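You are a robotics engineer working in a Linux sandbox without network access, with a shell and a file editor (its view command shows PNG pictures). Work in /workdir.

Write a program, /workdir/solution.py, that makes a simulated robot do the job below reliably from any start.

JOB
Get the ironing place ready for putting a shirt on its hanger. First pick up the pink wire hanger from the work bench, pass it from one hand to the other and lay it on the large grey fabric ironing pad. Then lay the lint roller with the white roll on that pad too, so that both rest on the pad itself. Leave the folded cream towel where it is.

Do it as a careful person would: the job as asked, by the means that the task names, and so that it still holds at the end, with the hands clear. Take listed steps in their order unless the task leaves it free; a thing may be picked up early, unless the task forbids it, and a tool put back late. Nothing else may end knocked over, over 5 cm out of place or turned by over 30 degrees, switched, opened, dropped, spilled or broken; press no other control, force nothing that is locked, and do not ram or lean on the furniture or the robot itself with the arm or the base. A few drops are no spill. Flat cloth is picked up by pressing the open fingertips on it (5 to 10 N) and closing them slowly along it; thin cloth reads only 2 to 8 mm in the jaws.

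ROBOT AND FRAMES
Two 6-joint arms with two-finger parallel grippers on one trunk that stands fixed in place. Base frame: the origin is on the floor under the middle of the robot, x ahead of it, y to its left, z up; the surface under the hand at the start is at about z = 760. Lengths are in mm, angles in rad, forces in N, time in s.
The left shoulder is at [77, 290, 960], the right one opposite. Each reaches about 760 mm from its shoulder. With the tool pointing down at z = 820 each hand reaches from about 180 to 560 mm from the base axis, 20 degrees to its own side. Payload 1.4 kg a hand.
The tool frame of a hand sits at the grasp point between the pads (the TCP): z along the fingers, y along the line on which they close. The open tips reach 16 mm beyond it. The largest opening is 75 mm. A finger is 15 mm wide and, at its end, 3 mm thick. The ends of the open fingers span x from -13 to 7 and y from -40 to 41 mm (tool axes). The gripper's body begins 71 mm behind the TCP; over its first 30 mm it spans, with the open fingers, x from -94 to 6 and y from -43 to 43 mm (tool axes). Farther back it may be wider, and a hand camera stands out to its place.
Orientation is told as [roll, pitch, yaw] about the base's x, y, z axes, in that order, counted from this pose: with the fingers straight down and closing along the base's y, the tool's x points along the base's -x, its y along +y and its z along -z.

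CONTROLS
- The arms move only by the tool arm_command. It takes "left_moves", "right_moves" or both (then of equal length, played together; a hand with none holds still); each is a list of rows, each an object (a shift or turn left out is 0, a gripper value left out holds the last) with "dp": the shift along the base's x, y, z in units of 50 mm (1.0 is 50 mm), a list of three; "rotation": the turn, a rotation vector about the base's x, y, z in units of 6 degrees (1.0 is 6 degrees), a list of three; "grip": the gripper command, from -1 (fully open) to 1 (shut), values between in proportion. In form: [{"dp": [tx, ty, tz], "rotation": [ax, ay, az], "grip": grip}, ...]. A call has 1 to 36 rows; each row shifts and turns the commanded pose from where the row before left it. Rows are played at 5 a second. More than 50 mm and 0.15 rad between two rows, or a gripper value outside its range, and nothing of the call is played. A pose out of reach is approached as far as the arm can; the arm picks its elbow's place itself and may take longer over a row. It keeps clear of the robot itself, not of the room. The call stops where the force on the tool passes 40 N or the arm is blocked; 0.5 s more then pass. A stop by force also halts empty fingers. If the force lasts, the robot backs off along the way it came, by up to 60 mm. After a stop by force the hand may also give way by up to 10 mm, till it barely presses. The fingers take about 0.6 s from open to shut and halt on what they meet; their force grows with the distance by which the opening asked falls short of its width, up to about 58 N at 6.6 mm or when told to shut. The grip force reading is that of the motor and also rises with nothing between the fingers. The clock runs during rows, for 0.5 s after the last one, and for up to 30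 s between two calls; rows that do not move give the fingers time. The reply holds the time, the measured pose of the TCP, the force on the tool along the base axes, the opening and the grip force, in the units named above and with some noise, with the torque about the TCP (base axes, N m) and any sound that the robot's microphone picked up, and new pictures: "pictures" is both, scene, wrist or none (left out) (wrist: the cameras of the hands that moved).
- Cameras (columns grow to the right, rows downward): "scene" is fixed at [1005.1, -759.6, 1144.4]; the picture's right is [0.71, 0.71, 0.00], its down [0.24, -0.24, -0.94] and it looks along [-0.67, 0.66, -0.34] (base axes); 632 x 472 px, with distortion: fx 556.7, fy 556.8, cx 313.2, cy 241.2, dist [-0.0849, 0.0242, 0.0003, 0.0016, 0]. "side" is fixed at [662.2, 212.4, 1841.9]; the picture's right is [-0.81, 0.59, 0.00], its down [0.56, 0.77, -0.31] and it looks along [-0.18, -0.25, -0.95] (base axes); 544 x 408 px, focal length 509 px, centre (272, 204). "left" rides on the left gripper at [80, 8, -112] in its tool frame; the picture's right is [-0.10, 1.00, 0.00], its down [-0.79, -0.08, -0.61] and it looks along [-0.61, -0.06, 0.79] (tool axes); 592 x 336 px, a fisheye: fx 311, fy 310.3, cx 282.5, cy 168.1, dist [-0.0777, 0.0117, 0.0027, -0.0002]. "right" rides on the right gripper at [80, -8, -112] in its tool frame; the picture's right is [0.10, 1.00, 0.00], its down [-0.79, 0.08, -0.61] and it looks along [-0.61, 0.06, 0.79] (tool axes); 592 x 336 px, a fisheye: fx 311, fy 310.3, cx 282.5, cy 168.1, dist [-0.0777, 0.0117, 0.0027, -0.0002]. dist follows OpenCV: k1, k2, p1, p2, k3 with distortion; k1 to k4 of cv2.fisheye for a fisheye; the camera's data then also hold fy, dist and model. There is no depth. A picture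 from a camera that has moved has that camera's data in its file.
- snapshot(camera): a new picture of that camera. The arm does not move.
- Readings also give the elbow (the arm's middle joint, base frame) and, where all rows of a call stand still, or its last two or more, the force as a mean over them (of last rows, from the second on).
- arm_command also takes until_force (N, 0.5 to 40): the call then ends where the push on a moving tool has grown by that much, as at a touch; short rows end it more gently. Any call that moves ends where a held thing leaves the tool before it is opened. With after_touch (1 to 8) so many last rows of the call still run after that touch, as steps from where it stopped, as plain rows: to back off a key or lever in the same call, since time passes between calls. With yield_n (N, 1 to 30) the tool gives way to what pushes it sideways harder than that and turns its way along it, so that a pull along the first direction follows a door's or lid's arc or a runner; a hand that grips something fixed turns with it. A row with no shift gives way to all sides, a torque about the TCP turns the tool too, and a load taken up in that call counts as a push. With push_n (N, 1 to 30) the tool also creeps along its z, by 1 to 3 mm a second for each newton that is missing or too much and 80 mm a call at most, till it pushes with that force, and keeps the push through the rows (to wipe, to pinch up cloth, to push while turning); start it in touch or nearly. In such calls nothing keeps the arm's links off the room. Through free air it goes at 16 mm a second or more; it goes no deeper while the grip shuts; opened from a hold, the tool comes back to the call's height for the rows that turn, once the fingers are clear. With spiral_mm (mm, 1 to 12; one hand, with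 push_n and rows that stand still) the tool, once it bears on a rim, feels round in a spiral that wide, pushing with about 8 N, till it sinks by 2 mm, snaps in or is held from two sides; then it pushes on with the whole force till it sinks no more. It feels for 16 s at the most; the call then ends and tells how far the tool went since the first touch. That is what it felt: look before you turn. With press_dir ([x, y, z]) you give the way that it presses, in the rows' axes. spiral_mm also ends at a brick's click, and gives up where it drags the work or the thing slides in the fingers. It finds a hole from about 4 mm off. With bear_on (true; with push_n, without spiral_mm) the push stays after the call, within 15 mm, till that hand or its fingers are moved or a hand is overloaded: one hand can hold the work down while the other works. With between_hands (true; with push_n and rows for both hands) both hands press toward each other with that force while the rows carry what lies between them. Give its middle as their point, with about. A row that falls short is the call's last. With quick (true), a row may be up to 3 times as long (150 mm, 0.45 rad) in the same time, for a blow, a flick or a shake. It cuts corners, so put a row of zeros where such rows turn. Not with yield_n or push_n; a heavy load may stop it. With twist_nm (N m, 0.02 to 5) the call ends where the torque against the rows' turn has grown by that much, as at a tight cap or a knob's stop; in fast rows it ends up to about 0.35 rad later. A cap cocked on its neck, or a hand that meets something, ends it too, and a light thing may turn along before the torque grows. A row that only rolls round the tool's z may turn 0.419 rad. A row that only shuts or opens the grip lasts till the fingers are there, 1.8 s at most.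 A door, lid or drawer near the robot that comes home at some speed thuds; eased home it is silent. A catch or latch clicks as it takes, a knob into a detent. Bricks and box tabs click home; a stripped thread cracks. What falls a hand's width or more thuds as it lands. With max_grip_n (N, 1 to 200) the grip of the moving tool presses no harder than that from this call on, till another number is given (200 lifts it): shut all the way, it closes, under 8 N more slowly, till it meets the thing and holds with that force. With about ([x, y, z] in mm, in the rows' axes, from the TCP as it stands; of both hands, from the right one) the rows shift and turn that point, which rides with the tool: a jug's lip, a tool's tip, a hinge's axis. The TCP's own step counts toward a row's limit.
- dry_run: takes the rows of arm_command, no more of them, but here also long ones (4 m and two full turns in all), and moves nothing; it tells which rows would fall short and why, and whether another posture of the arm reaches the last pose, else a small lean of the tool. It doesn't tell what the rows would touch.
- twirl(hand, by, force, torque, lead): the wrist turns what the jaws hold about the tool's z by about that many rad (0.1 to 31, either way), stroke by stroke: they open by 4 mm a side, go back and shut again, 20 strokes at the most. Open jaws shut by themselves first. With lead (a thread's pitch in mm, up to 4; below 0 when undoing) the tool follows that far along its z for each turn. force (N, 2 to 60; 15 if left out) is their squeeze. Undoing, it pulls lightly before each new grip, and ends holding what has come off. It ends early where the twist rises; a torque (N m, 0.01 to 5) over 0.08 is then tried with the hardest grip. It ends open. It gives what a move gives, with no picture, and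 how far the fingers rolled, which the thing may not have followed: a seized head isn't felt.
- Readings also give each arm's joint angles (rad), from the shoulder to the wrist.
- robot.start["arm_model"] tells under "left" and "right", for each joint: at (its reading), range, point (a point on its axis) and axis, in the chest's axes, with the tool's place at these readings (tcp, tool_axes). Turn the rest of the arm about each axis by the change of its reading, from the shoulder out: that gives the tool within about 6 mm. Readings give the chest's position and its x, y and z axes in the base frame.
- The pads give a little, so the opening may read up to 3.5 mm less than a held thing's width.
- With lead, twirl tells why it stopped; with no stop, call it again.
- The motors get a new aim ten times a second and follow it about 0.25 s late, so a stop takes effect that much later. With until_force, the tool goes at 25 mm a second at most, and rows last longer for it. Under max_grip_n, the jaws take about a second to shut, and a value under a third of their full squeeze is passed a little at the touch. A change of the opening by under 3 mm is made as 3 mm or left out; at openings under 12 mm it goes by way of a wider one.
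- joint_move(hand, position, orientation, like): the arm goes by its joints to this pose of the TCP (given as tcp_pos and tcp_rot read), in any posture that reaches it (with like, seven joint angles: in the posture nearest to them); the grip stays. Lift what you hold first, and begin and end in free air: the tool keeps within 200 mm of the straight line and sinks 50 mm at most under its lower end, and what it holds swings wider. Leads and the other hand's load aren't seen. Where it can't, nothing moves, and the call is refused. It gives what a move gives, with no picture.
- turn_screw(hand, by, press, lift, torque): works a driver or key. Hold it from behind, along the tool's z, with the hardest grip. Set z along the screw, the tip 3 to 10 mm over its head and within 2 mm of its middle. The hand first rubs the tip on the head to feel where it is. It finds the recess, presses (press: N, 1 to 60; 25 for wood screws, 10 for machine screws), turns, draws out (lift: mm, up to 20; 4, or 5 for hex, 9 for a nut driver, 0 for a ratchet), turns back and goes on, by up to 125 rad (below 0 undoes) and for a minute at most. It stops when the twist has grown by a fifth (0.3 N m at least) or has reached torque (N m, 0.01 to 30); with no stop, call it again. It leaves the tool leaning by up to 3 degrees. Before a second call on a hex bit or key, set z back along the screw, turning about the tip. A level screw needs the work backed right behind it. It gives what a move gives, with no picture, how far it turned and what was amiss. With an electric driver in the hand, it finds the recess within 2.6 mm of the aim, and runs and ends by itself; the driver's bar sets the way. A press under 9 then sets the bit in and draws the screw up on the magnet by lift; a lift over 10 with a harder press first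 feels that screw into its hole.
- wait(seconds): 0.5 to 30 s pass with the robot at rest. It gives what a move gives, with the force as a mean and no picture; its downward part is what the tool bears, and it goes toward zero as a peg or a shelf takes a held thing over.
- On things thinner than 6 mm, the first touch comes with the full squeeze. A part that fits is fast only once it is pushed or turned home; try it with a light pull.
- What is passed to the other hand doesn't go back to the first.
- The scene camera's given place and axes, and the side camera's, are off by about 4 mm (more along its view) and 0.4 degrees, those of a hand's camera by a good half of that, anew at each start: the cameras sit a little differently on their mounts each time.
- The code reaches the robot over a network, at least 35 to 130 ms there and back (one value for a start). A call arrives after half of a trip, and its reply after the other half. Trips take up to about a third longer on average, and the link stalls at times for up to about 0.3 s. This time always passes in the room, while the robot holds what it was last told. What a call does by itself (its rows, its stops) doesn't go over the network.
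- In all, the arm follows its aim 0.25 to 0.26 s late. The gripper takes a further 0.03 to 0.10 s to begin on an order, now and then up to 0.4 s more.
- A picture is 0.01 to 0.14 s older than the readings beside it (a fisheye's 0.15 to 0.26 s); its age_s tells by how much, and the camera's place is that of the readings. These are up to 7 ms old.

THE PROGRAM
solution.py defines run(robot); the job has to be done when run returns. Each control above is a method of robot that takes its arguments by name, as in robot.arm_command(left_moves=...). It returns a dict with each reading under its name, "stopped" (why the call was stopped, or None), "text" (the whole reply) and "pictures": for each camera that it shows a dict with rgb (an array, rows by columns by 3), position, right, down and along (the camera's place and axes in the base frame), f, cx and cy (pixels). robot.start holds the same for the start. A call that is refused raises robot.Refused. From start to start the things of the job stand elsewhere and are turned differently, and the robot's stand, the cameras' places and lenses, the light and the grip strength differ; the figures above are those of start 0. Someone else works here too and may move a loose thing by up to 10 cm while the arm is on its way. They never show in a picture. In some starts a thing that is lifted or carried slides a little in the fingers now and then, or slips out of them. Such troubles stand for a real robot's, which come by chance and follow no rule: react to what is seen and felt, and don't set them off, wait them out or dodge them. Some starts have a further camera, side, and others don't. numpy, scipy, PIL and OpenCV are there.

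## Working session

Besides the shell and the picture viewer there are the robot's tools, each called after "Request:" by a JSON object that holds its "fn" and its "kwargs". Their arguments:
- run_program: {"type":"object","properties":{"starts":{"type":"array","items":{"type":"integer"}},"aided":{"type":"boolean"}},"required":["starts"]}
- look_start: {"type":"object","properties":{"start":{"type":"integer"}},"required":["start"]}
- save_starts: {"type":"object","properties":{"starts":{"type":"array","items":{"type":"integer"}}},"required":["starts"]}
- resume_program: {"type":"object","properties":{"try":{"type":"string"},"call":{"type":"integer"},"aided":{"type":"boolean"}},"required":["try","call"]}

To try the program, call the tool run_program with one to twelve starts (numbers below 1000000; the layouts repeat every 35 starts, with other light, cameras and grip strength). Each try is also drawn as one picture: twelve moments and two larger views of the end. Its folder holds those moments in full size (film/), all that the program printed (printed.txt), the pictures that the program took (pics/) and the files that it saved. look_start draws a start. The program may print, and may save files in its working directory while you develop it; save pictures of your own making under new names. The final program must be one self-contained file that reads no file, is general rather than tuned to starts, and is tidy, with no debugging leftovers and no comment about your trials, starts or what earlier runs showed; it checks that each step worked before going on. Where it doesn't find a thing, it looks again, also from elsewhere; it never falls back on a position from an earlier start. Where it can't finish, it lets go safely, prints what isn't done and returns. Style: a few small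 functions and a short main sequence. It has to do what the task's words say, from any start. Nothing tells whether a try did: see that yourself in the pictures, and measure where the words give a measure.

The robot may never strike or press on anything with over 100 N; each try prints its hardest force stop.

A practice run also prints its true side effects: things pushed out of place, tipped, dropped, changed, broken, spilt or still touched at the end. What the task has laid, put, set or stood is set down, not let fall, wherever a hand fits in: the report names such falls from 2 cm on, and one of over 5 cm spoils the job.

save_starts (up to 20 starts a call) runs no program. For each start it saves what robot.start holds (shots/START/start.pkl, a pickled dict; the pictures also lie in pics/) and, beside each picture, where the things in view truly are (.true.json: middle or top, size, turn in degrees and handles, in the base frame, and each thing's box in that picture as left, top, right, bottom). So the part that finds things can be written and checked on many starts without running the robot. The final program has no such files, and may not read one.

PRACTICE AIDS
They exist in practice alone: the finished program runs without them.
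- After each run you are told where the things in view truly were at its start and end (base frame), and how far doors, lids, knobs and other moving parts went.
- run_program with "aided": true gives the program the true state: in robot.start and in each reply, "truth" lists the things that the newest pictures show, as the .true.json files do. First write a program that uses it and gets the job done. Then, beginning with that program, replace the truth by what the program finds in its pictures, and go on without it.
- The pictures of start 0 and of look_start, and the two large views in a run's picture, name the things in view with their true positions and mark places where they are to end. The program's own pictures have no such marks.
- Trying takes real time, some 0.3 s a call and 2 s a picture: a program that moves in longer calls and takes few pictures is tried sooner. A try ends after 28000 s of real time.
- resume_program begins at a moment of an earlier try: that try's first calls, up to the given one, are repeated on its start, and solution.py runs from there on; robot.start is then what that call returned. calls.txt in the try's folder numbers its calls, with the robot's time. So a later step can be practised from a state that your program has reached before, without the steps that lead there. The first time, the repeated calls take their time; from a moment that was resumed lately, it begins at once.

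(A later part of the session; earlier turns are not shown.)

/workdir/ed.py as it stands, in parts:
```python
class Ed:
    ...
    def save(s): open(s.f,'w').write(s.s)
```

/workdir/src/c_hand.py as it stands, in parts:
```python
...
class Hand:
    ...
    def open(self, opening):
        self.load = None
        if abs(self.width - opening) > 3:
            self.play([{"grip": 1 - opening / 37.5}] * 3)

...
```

Request:
{"fn": "run_program", "kwargs": {"starts": [4200,4203,4206,4209,4212,4215,4218,4221,4224,4227,4230,4233]}}

```text
start 4200: the program ran to its end; ended at 121 s after 74 calls; force stops 0; side effects: none; picture: runs/030_start4200/film.png
truly, at the start (base frame, mm): wire hanger middle [634.0, -200.0, 818.0], turned 90.0 degrees; ironing pad middle [520.0, 230.0, 767.0], turned 90.0 degrees; lint roller middle [401.0, -156.0, 786.0], turned 90.0 degrees; folded hand towel middle [545.0, -191.0, 787.0], turned 90.0 degrees; middle bench drawer middle [463.0, -270.0, 632.0], slid to 0.0 (shut 0.0, open 330.0); left bench drawer middle [462.0, 184.0, 632.0], slid to 0.0 (shut 0.0, open 330.0); bench light switch rocker middle [330.0, 495.0, 1243.0], turned to 7.0 degrees (shut -7.0, open 7.0)
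truly, at the end (base frame, mm): wire hanger middle [565.0, 272.0, 776.0], turned 123.0 degrees; ironing pad middle [520.0, 230.0, 767.0], turned 90.0 degrees; lint roller middle [452.0, 160.0, 800.0], turned 117.0 degrees; bench light switch rocker middle [330.0, 495.0, 1243.0], turned to 7.0 degrees (shut -7.0, open 7.0); door handle middle [-57.0, 532.0, 1000.0], turned to -0.0 degrees (shut 0.0, open 40.0); left bench drawer middle [462.0, 184.0, 632.0], slid to 0.0 (shut 0.0, open 330.0)
truly, parts that move: middle bench drawer slides from 0 (shut) to 330 (open) mm: 0 at the start, 0 to 0 on the way, 0 at the end; left bench drawer slides from 0 (shut) to 330 (open) mm: 0 at the start, 0 to 0 on the way, 0 at the end; bench light switch rocker turns from -7 (shut) to 7 (open) degrees: 7 at the start, 7 to 7 on the way, 7 at the end; door handle turns from 0 (shut) to 40 (open) degrees: -0 at the start, -0 to -0 on the way, -0 at the end; right bench drawer slides from 0 (shut) to 330 (open) mm: 0 at the start, 0 to 0 on the way, 0 at the end
Done.

start 4203: the program ran to its end; ended at 121 s after 73 calls; force stops 0; side effects: none; picture: runs/030_start4203/film.png
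truly, at the start (base frame, mm): wire hanger middle [484.0, -100.0, 818.0], turned 90.0 degrees; ironing pad middle [370.0, 330.0, 767.0], turned 90.0 degrees; lint roller middle [207.0, -111.0, 786.0], turned -81.0 degrees; folded hand towel middle [395.0, -91.0, 787.0], turned 90.0 degrees; iron cord middle [487.0, 571.0, 916.0]; bench light switch rocker middle [180.0, 595.0, 1243.0], turned to 7.0 degrees (shut -7.0, open 7.0); iron plug middle [430.0, 598.0, 1300.0], turned 0.0 degrees
truly, at the end (base frame, mm): wire hanger middle [413.0, 371.0, 776.0], turned 123.0 degrees; ironing pad middle [370.0, 330.0, 767.0], turned 90.0 degrees; lint roller middle [292.0, 270.0, 800.0], turned -63.0 degrees; iron cord middle [487.0, 571.0, 916.0]; bench light switch rocker middle [180.0, 595.0, 1243.0], turned to 7.0 degrees (shut -7.0, open 7.0); folded hand towel middle [395.0, -91.0, 787.0], turned 90.0 degrees
truly, parts that move: bench light switch rocker turns from -7 (shut) to 7 (open) degrees: 7 at the start, 7 to 7 on the way, 7 at the end
Done.

start 4206: the program ran to its end; ended at 134 s after 78 calls; force stops 0; side effects: none; picture: runs/030_start4206/film.png
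truly, at the start (base frame, mm): wire hanger middle [634.0, -200.0, 818.0], turned 90.0 degrees; ironing pad middle [520.0, 230.0, 767.0], turned 90.0 degrees; lint roller middle [392.0, -125.0, 786.0], turned -94.0 degrees; left bench drawer middle [462.0, 184.0, 632.0], slid to 0.0 (shut 0.0, open 330.0); iron cord middle [637.0, 471.0, 916.0]; bench light switch rocker middle [330.0, 495.0, 1243.0], turned to 7.0 degrees (shut -7.0, open 7.0); folded hand towel middle [545.0, -191.0, 787.0], turned 90.0 degrees
truly, at the end (base frame, mm): wire hanger middle [566.0, 280.0, 776.0], turned 125.0 degrees; ironing pad middle [520.0, 230.0, 767.0], turned 90.0 degrees; lint roller middle [456.0, 164.0, 800.0], turned -63.0 degrees; bench light switch rocker middle [330.0, 495.0, 1243.0], turned to 7.0 degrees (shut -7.0, open 7.0); door handle middle [-57.0, 532.0, 1000.0], turned to -0.0 degrees (shut 0.0, open 40.0); left bench drawer middle [462.0, 184.0, 632.0], slid to 0.0 (shut 0.0, open 330.0)
truly, parts that move: left bench drawer slides from 0 (shut) to 330 (open) mm: 0 at the start, 0 to 0 on the way, 0 at the end; bench light switch rocker turns from -7 (shut) to 7 (open) degrees: 7 at the start, 7 to 7 on the way, 7 at the end; door handle turns from 0 (shut) to 40 (open) degrees: -0 at the start, -0 to -0 on the way, -0 at the end; middle bench drawer slides from 0 (shut) to 330 (open) mm: 0 at the start, 0 to 0 on the way, 0 at the end; right bench drawer slides from 0 (shut) to 330 (open) mm: 0 at the start, 0 to 0 on the way, 0 at the end
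Done.

start 4209: the program ran to its end; ended at 133 s after 76 calls; force stops 0; side effects: none; picture: runs/030_start4209/film.png
truly, at the start (base frame, mm): wire hanger middle [534.0, -250.0, 818.0], turned 90.0 degrees; ironing pad middle [420.0, 180.0, 767.0], turned 90.0 degrees; lint roller middle [266.0, -254.0, 786.0], turned 78.0 degrees; left bench drawer middle [362.0, 133.0, 632.0], slid to 0.0 (shut 0.0, open 330.0); folded hand towel middle [445.0, -241.0, 787.0], turned 90.0 degrees; iron cord middle [537.0, 421.0, 916.0]; middle bench drawer middle [362.0, -320.0, 632.0], slid to 0.0 (shut 0.0, open 330.0)
truly, at the end (base frame, mm): wire hanger middle [466.0, 220.0, 776.0], turned 123.0 degrees; ironing pad middle [420.0, 180.0, 767.0], turned 90.0 degrees; lint roller middle [348.0, 113.0, 800.0], turned 117.0 degrees; bench light switch rocker middle [230.0, 445.0, 1243.0], turned to 7.0 degrees (shut -7.0, open 7.0); iron cord middle [537.0, 421.0, 916.0]; folded hand towel middle [445.0, -241.0, 787.0], turned 90.0 degrees; left bench drawer middle [362.0, 133.0, 632.0], slid to 0.0 (shut 0.0, open 330.0); middle bench drawer middle [362.0, -320.0, 632.0], slid to 0.0 (shut 0.0, open 330.0); door handle middle [-157.0, 482.0, 1000.0], turned to -0.0 degrees (shut 0.0, open 40.0); iron plug middle [480.0, 448.0, 1300.0], turned 0.0 degrees
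truly, parts that move: left bench drawer slides from 0 (shut) to 330 (open) mm: 0 at the start, 0 to 0 on the way, 0 at the end; middle bench drawer slides from 0 (shut) to 330 (open) mm: 0 at the start, 0 to 0 on the way, 0 at the end; door handle turns from 0 (shut) to 40 (open) degrees: -0 at the start, -0 to -0 on the way, -0 at the end; bench light switch rocker turns from -7 (shut) to 7 (open) degrees: 7 at the start, 7 to 7 on the way, 7 at the end
Done.

start 4212: the program ran to its end; ended at 122 s after 75 calls; force stops 0; side effects: none; picture: runs/030_start4212/film.png
truly, at the start (base frame, mm): wire hanger middle [584.0, -150.0, 818.0], turned 90.0 degrees; ironing pad middle [470.0, 280.0, 767.0], turned 90.0 degrees; lint roller middle [335.0, -89.0, 786.0], turned -95.0 degrees; left bench drawer middle [412.0, 233.0, 632.0], slid to 0.0 (shut 0.0, open 330.0); iron cord middle [587.0, 521.0, 916.0]; folded hand towel middle [495.0, -141.0, 787.0], turned 90.0 degrees; bench light switch rocker middle [280.0, 545.0, 1243.0], turned to 7.0 degrees (shut -7.0, open 7.0); middle bench drawer middle [413.0, -220.0, 632.0], slid to 0.0 (shut 0.0, open 330.0)
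truly, at the end (base frame, mm): wire hanger middle [508.0, 327.0, 776.0], turned 123.0 degrees; ironing pad middle [470.0, 280.0, 767.0], turned 90.0 degrees; lint roller middle [392.0, 221.0, 800.0], turned -63.0 degrees; bench light switch rocker middle [280.0, 545.0, 1243.0], turned to 7.0 degrees (shut -7.0, open 7.0); left bench drawer middle [412.0, 233.0, 632.0], slid to 0.0 (shut 0.0, open 330.0); iron cord middle [587.0, 521.0, 916.0]; right bench drawer middle [413.0, -673.0, 632.0], slid to 0.0 (shut 0.0, open 330.0)
truly, parts that move: left bench drawer slides from 0 (shut) to 330 (open) mm: 0 at the start, 0 to 0 on the way, 0 at the end; bench light switch rocker turns from -7 (shut) to 7 (open) degrees: 7 at the start, 7 to 7 on the way, 7 at the end; middle bench drawer slides from 0 (shut) to 330 (open) mm: 0 at the start, 0 to 0 on the way, 0 at the end; right bench drawer slides from 0 (shut) to 330 (open) mm: 0 at the start, 0 to 0 on the way, 0 at the end
Done.

start 4215: the program ran to its end; ended at 153 s after 97 calls; force stops 0; side effects: none; picture: runs/030_start4215/film.png
truly, at the start (base frame, mm): wire hanger middle [634.0, -200.0, 818.0], turned 90.0 degrees; ironing pad middle [520.0, 230.0, 767.0], turned 90.0 degrees; lint roller middle [368.0, -180.0, 786.0], turned -106.0 degrees; left bench drawer middle [462.0, 184.0, 632.0], slid to 0.0 (shut 0.0, open 330.0); bench light switch rocker middle [330.0, 495.0, 1243.0], turned to 7.0 degrees (shut -7.0, open 7.0); folded hand towel middle [545.0, -191.0, 787.0], turned 90.0 degrees
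truly, at the end (base frame, mm): wire hanger middle [570.0, 271.0, 776.0], turned 124.0 degrees; ironing pad middle [520.0, 230.0, 767.0], turned 90.0 degrees; lint roller middle [445.0, 174.0, 800.0], turned -64.0 degrees; bench light switch rocker middle [330.0, 495.0, 1243.0], turned to 7.0 degrees (shut -7.0, open 7.0); door handle middle [-57.0, 532.0, 1000.0], turned to -0.0 degrees (shut 0.0, open 40.0); left bench drawer middle [462.0, 184.0, 632.0], slid to 0.0 (shut 0.0, open 330.0)
truly, parts that move: left bench drawer slides from 0 (shut) to 330 (open) mm: 0 at the start, 0 to 0 on the way, 0 at the end; bench light switch rocker turns from -7 (shut) to 7 (open) degrees: 7 at the start, 7 to 7 on the way, 7 at the end; door handle turns from 0 (shut) to 40 (open) degrees: -0 at the start, -0 to -0 on the way, -0 at the end; middle bench drawer slides from 0 (shut) to 330 (open) mm: 0 at the start, 0 to 0 on the way, 0 at the end; right bench drawer slides from 0 (shut) to 330 (open) mm: 0 at the start, 0 to 0 on the way, 0 at the end
Setback: the roller slipped out of the right hand.
Done.

start 4218: the program ran to its end; ended at 124 s after 78 calls; force stops 0; side effects: none; picture: runs/030_start4218/film.png
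truly, at the start (base frame, mm): wire hanger middle [484.0, -250.0, 818.0], turned 90.0 degrees; ironing pad middle [370.0, 180.0, 767.0], turned 90.0 degrees; lint roller middle [207.0, -185.0, 786.0], turned 91.0 degrees; folded hand towel middle [395.0, -241.0, 787.0], turned 90.0 degrees; iron cord middle [487.0, 421.0, 916.0]
truly, at the end (base frame, mm): wire hanger middle [415.0, 223.0, 776.0], turned 124.0 degrees; ironing pad middle [370.0, 180.0, 767.0], turned 90.0 degrees; lint roller middle [303.0, 109.0, 800.0], turned 117.0 degrees; iron cord middle [487.0, 421.0, 916.0]; bench light switch rocker middle [180.0, 445.0, 1243.0], turned to 7.0 degrees (shut -7.0, open 7.0); folded hand towel middle [395.0, -241.0, 787.0], turned 90.0 degrees; iron plug middle [430.0, 448.0, 1300.0], turned 0.0 degrees
truly, parts that move: bench light switch rocker turns from -7 (shut) to 7 (open) degrees: 7 at the start, 7 to 7 on the way, 7 at the end
Done.

start 4221: the program ran to its end; ended at 120 s after 72 calls; force stops 0; side effects: none; picture: runs/030_start4221/film.png
truly, at the start (base frame, mm): wire hanger middle [584.0, -100.0, 818.0], turned 90.0 degrees; ironing pad middle [470.0, 330.0, 767.0], turned 90.0 degrees; lint roller middle [304.0, -96.0, 786.0], turned 90.0 degrees; left bench drawer middle [412.0, 283.0, 632.0], slid to 0.0 (shut 0.0, open 330.0); folded hand towel middle [495.0, -91.0, 787.0], turned 90.0 degrees; right bench drawer middle [412.0, -623.0, 632.0], slid to 0.0 (shut 0.0, open 330.0); middle bench drawer middle [412.0, -170.0, 632.0], slid to 0.0 (shut 0.0, open 330.0); bench light switch rocker middle [280.0, 595.0, 1243.0], turned to 7.0 degrees (shut -7.0, open 7.0); iron cord middle [587.0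, 571.0, 916.0]
truly, at the end (base frame, mm): wire hanger middle [512.0, 373.0, 776.0], turned 123.0 degrees; ironing pad middle [470.0, 330.0, 767.0], turned 90.0 degrees; lint roller middle [403.0, 259.0, 800.0], turned 117.0 degrees; bench light switch rocker middle [280.0, 595.0, 1243.0], turned to 7.0 degrees (shut -7.0, open 7.0); left bench drawer middle [412.0, 283.0, 632.0], slid to 0.0 (shut 0.0, open 330.0); right bench drawer middle [412.0, -623.0, 632.0], slid to 0.0 (shut 0.0, open 330.0)
truly, parts that move: left bench drawer slides from 0 (shut) to 330 (open) mm: 0 at the start, 0 to 0 on the way, 0 at the end; right bench drawer slides from 0 (shut) to 330 (open) mm: 0 at the start, 0 to 0 on the way, 0 at the end; middle bench drawer slides from 0 (shut) to 330 (open) mm: 0 at the start, 0 to 0 on the way, 0 at the end; bench light switch rocker turns from -7 (shut) to 7 (open) degrees: 7 at the start, 7 to 7 on the way, 7 at the end
Done.

start 4224: the program ran to its end; ended at 125 s after 78 calls; force stops 0; side effects: none; picture: runs/030_start4224/film.png
truly, at the start (base frame, mm): wire hanger middle [484.0, -200.0, 818.0], turned 90.0 degrees; ironing pad middle [370.0, 230.0, 767.0], turned 90.0 degrees; lint roller middle [213.0, -117.0, 786.0], turned 79.0 degrees; iron cord middle [487.0, 471.0, 916.0]; folded hand towel middle [395.0, -191.0, 787.0], turned 90.0 degrees
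truly, at the end (base frame, mm): wire hanger middle [416.0, 278.0, 776.0], turned 124.0 degrees; ironing pad middle [370.0, 230.0, 767.0], turned 90.0 degrees; lint roller middle [311.0, 161.0, 800.0], turned 118.0 degrees; iron cord middle [487.0, 471.0, 916.0]; bench light switch rocker middle [180.0, 495.0, 1243.0], turned to 7.0 degrees (shut -7.0, open 7.0); folded hand towel middle [395.0, -191.0, 787.0], turned 90.0 degrees; iron plug middle [430.0, 498.0, 1300.0], turned 0.0 degrees
truly, parts that move: bench light switch rocker turns from -7 (shut) to 7 (open) degrees: 7 at the start, 7 to 7 on the way, 7 at the end
Done.

start 4227: the program ran to its end; ended at 129 s after 76 calls; force stops 0; side effects: none; picture: runs/030_start4227/film.png
truly, at the start (base frame, mm): wire hanger middle [534.0, -200.0, 818.0], turned 90.0 degrees; ironing pad middle [420.0, 230.0, 767.0], turned 90.0 degrees; lint roller middle [265.0, -189.0, 786.0], turned -76.0 degrees; left bench drawer middle [362.0, 183.0, 632.0], slid to 0.0 (shut 0.0, open 330.0); folded hand towel middle [445.0, -191.0, 787.0], turned 90.0 degrees; iron cord middle [537.0, 471.0, 916.0]; middle bench drawer middle [362.0, -270.0, 632.0], slid to 0.0 (shut 0.0, open 330.0)
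truly, at the end (base frame, mm): wire hanger middle [463.0, 274.0, 776.0], turned 123.0 degrees; ironing pad middle [420.0, 230.0, 767.0], turned 90.0 degrees; lint roller middle [340.0, 186.0, 800.0], turned -63.0 degrees; bench light switch rocker middle [230.0, 495.0, 1243.0], turned to 7.0 degrees (shut -7.0, open 7.0); iron cord middle [537.0, 471.0, 916.0]; left bench drawer middle [362.0, 183.0, 632.0], slid to 0.0 (shut 0.0, open 330.0); folded hand towel middle [445.0, -191.0, 787.0], turned 90.0 degrees; middle bench drawer middle [362.0, -270.0, 632.0], slid to 0.0 (shut 0.0, open 330.0)
truly, parts that move: left bench drawer slides from 0 (shut) to 330 (open) mm: 0 at the start, 0 to 0 on the way, 0 at the end; middle bench drawer slides from 0 (shut) to 330 (open) mm: 0 at the start, 0 to 0 on the way, 0 at the end; right bench drawer slides from 0 (shut) to 330 (open) mm: 0 at the start, 0 to 0 on the way, 0 at the end; bench light switch rocker turns from -7 (shut) to 7 (open) degrees: 7 at the start, 7 to 7 on the way, 7 at the end
Done.

start 4230: the program ran to its end; ended at 115 s after 70 calls; force stops 0; side effects: none; picture: runs/030_start4230/film.png
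truly, at the start (base frame, mm): wire hanger middle [584.0, -150.0, 818.0], turned 90.0 degrees; ironing pad middle [470.0, 280.0, 767.0], turned 90.0 degrees; lint roller middle [355.0, -55.0, 786.0], turned 92.0 degrees; left bench drawer middle [412.0, 233.0, 632.0], slid to 0.0 (shut 0.0, open 330.0); folded hand towel middle [495.0, -141.0, 787.0], turned 90.0 degrees; iron cord middle [587.0, 521.0, 916.0]; middle bench drawer middle [413.0, -220.0, 632.0], slid to 0.0 (shut 0.0, open 330.0); bench light switch rocker middle [280.0, 545.0, 1243.0], turned to 7.0 degrees (shut -7.0, open 7.0); right bench drawer middle [413.0, -673.0, 632.0], slid to 0.0 (shut 0.0, open 330.0)
truly, at the end (base frame, mm): wire hanger middle [516.0, 322.0, 776.0], turned 123.0 degrees; ironing pad middle [470.0, 280.0, 767.0], turned 90.0 degrees; lint roller middle [401.0, 209.0, 800.0], turned 117.0 degrees; bench light switch rocker middle [280.0, 545.0, 1243.0], turned to 7.0 degrees (shut -7.0, open 7.0); left bench drawer middle [412.0, 233.0, 632.0], slid to 0.0 (shut 0.0, open 330.0); iron cord middle [587.0, 521.0, 916.0]; right bench drawer middle [413.0, -673.0, 632.0], slid to 0.0 (shut 0.0, open 330.0)
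truly, parts that move: left bench drawer slides from 0 (shut) to 330 (open) mm: 0 at the start, 0 to 0 on the way, 0 at the end; middle bench drawer slides from 0 (shut) to 330 (open) mm: 0 at the start, 0 to 0 on the way, 0 at the end; bench light switch rocker turns from -7 (shut) to 7 (open) degrees: 7 at the start, 7 to 7 on the way, 7 at the end; right bench drawer slides from 0 (shut) to 330 (open) mm: 0 at the start, 0 to 0 on the way, 0 at the end; door handle turns from 0 (shut) to 40 (open) degrees: -0 at the start, -0 to -0 on the way, -0 at the end
Done.

start 4233: the program ran to its end; ended at 175 s after 108 calls; force stops 0; side effects: none; picture: runs/030_start4233/film.png
truly, at the start (base frame, mm): wire hanger middle [584.0, -200.0, 818.0], turned 90.0 degrees; ironing pad middle [470.0, 230.0, 767.0], turned 90.0 degrees; lint roller middle [328.0, -84.0, 786.0], turned 83.0 degrees; left bench drawer middle [412.0, 183.0, 632.0], slid to 0.0 (shut 0.0, open 330.0); folded hand towel middle [495.0, -191.0, 787.0], turned 90.0 degrees; middle bench drawer middle [412.0, -270.0, 632.0], slid to 0.0 (shut 0.0, open 330.0); iron cord middle [587.0, 471.0, 916.0]
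truly, at the end (base frame, mm): wire hanger middle [520.0, 279.0, 776.0], turned 123.0 degrees; ironing pad middle [470.0, 230.0, 767.0], turned 90.0 degrees; lint roller middle [410.0, 157.0, 800.0], turned 117.0 degrees; iron cord middle [587.0, 471.0, 916.0]; left bench drawer middle [412.0, 183.0, 632.0], slid to 0.0 (shut 0.0, open 330.0); door handle middle [-107.0, 532.0, 1000.0], turned to -0.0 degrees (shut 0.0, open 40.0); folded hand towel middle [495.0, -191.0, 787.0], turned 90.0 degrees; middle bench drawer middle [412.0, -270.0, 632.0], slid to 0.0 (shut 0.0, open 330.0)
truly, parts that move: left bench drawer slides from 0 (shut) to 330 (open) mm: 0 at the start, 0 to 0 on the way, 0 at the end; middle bench drawer slides from 0 (shut) to 330 (open) mm: 0 at the start, 0 to 0 on the way, 0 at the end; door handle turns from 0 (shut) to 40 (open) degrees: -0 at the start, -0 to -0 on the way, -0 at the end; right bench drawer slides from 0 (shut) to 330 (open) mm: 0 at the start, 0 to 0 on the way, 0 at the end
Setback: the roller slipped out of the left hand.
Setback: the roller slipped out of the left hand.
Done.
```

View /workdir/runs/030_start4233/film.png

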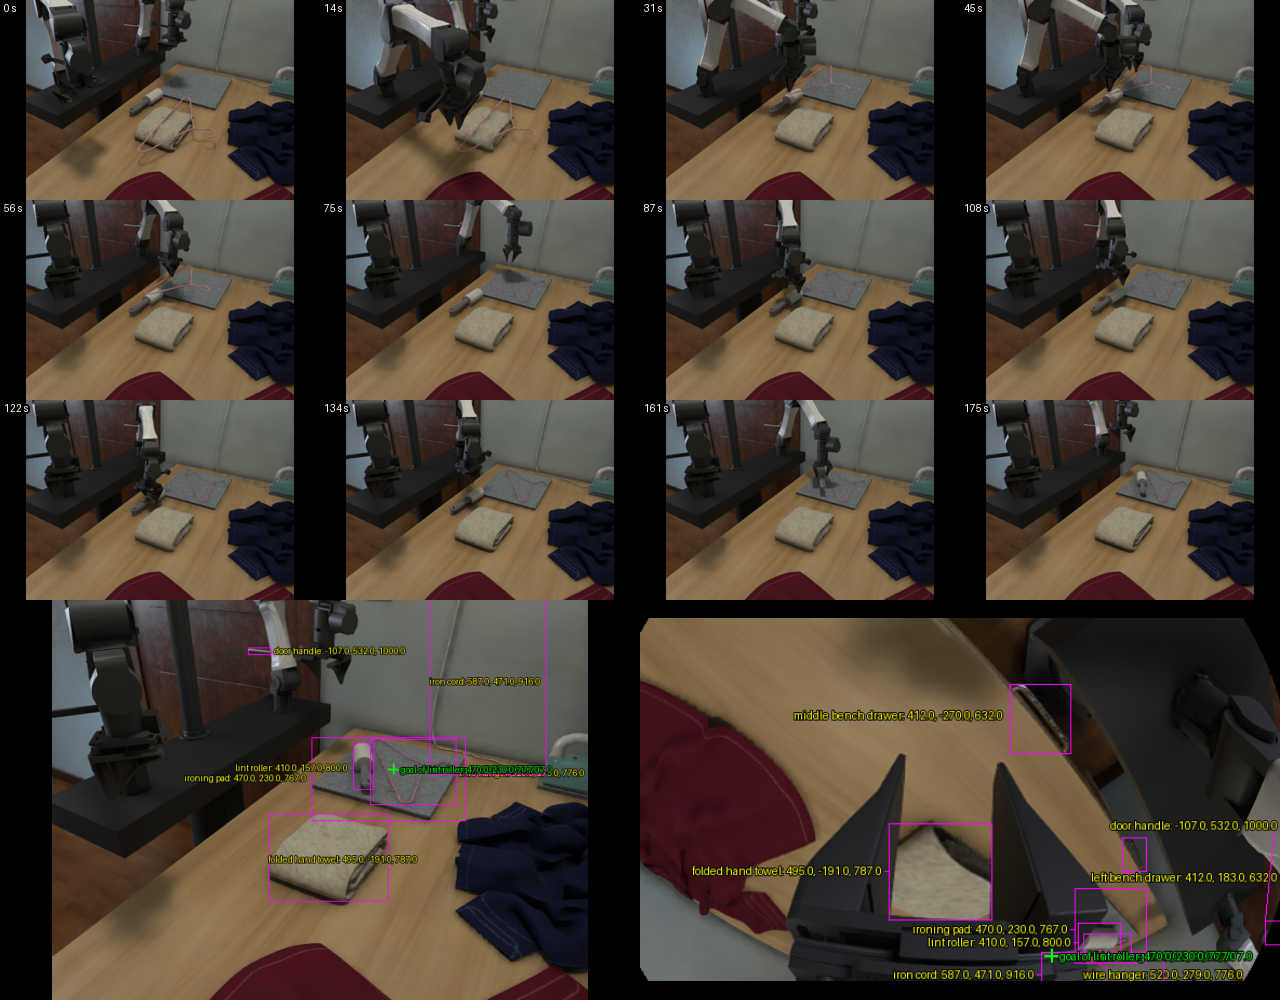

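View /workdir/runs/030_start4215/film.png

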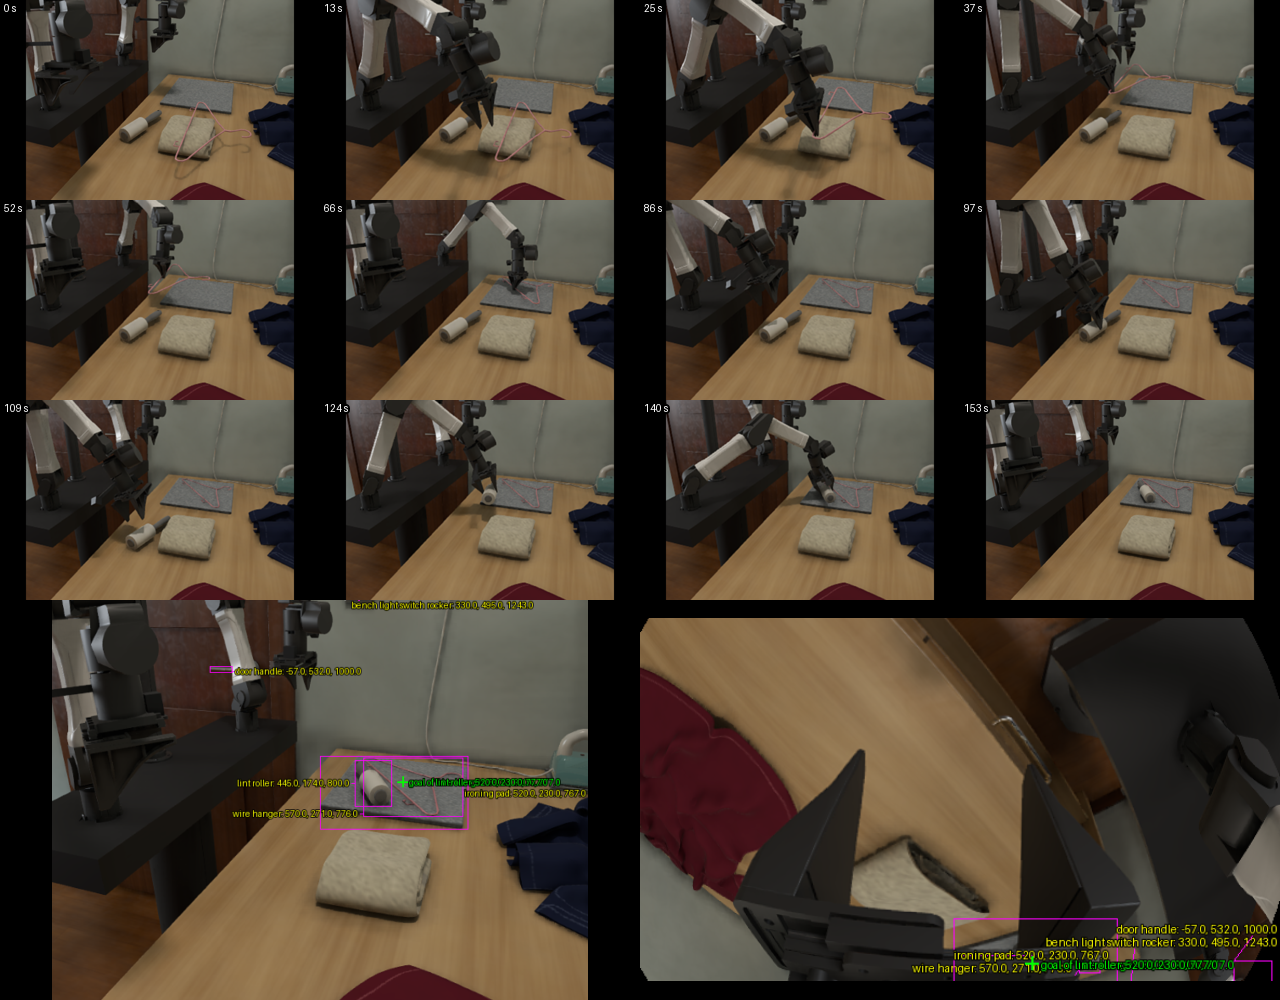

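View /workdir/runs/029_start3152/film.png

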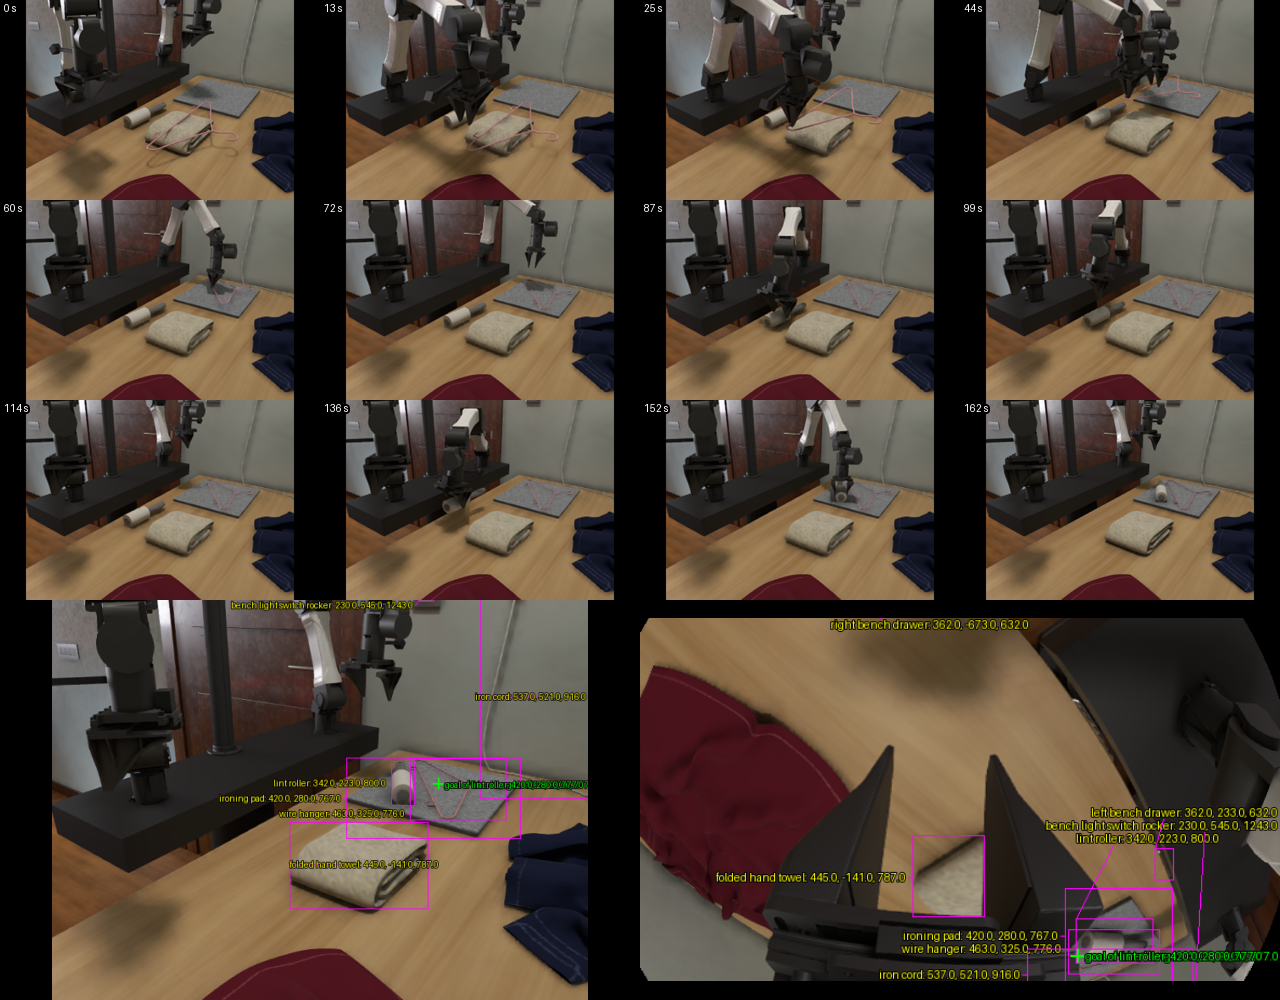

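```bash
cd /workdir && grep -H Setback runs/028_*/printed.txt runs/029_*/printed.txt runs/030_*/printed.txt; grep -L '^Done' runs/028_*/printed.txt runs/029_*/printed.txt runs/030_*/printed.txt; ls runs/030_start4227/pics | tail -4
python - <<'E'
import glob, os
from PIL import Image, ImageDraw
runs = sorted(glob.glob('runs/030_*'))
W,H=400,227
sheet = Image.new('RGB',(W*3,H*4))
for i,r in enumerate(runs):
    pics = sorted(p for p in glob.glob(r+'/pics/*.png'))
    hand = [p for p in pics if p.endswith(('left.png','right.png'))][-1]
    im = Image.open(hand).convert('RGB').resize((W,H))
    ImageDraw.Draw(im).text((4,4), r[-4:]+' '+os.path.basename(hand), fill=(255,255,0))
    sheet.paste(im,(W*(i%3),H*(i//3)))
sheet.save('/workdir/ends_030.png')
E
```

```text
runs/028_start2131/printed.txt:Setback: the roller slipped out of the left hand.
runs/029_start3152/printed.txt:Setback: the roller slipped out of the left hand.
runs/030_start4215/printed.txt:Setback: the roller slipped out of the right hand.
runs/030_start4233/printed.txt:Setback: the roller slipped out of the left hand.
runs/030_start4233/printed.txt:Setback: the roller slipped out of the left hand.
083_left.json
083_left.png
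092_left.json
092_left.png
```

View /workdir/ends_030.png

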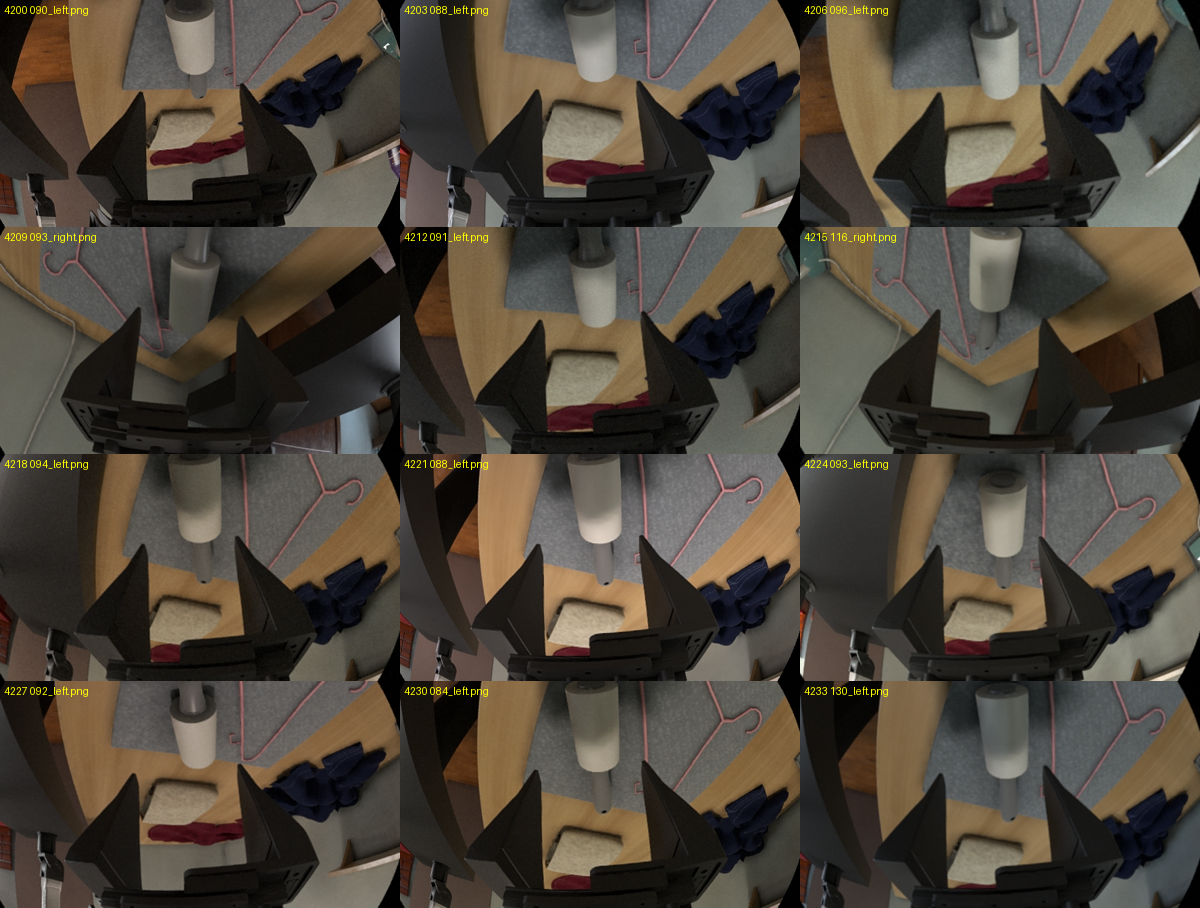

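```bash
cd /workdir && cmp solution.py runs/030_start4233/solution.py && echo same; grep -nE "open\(|truth|pickle|imwrite|sleep|print\(" solution.py
```

```text
same
528:    def open(self, opening):
559:        self.open(self.opening)
670:        grip.hand.open(grip.opening)
714:        hand.open(grip.opening)
718:        hand.open(grip.opening)
786:    hand.open(hand.opening)
842:    rig.right.open(40)
886:            print(f"Setback: {setback}.")
905:    print("Not done: " + "; ".join(words for _, words in to_do) if to_do else "Done.")
```

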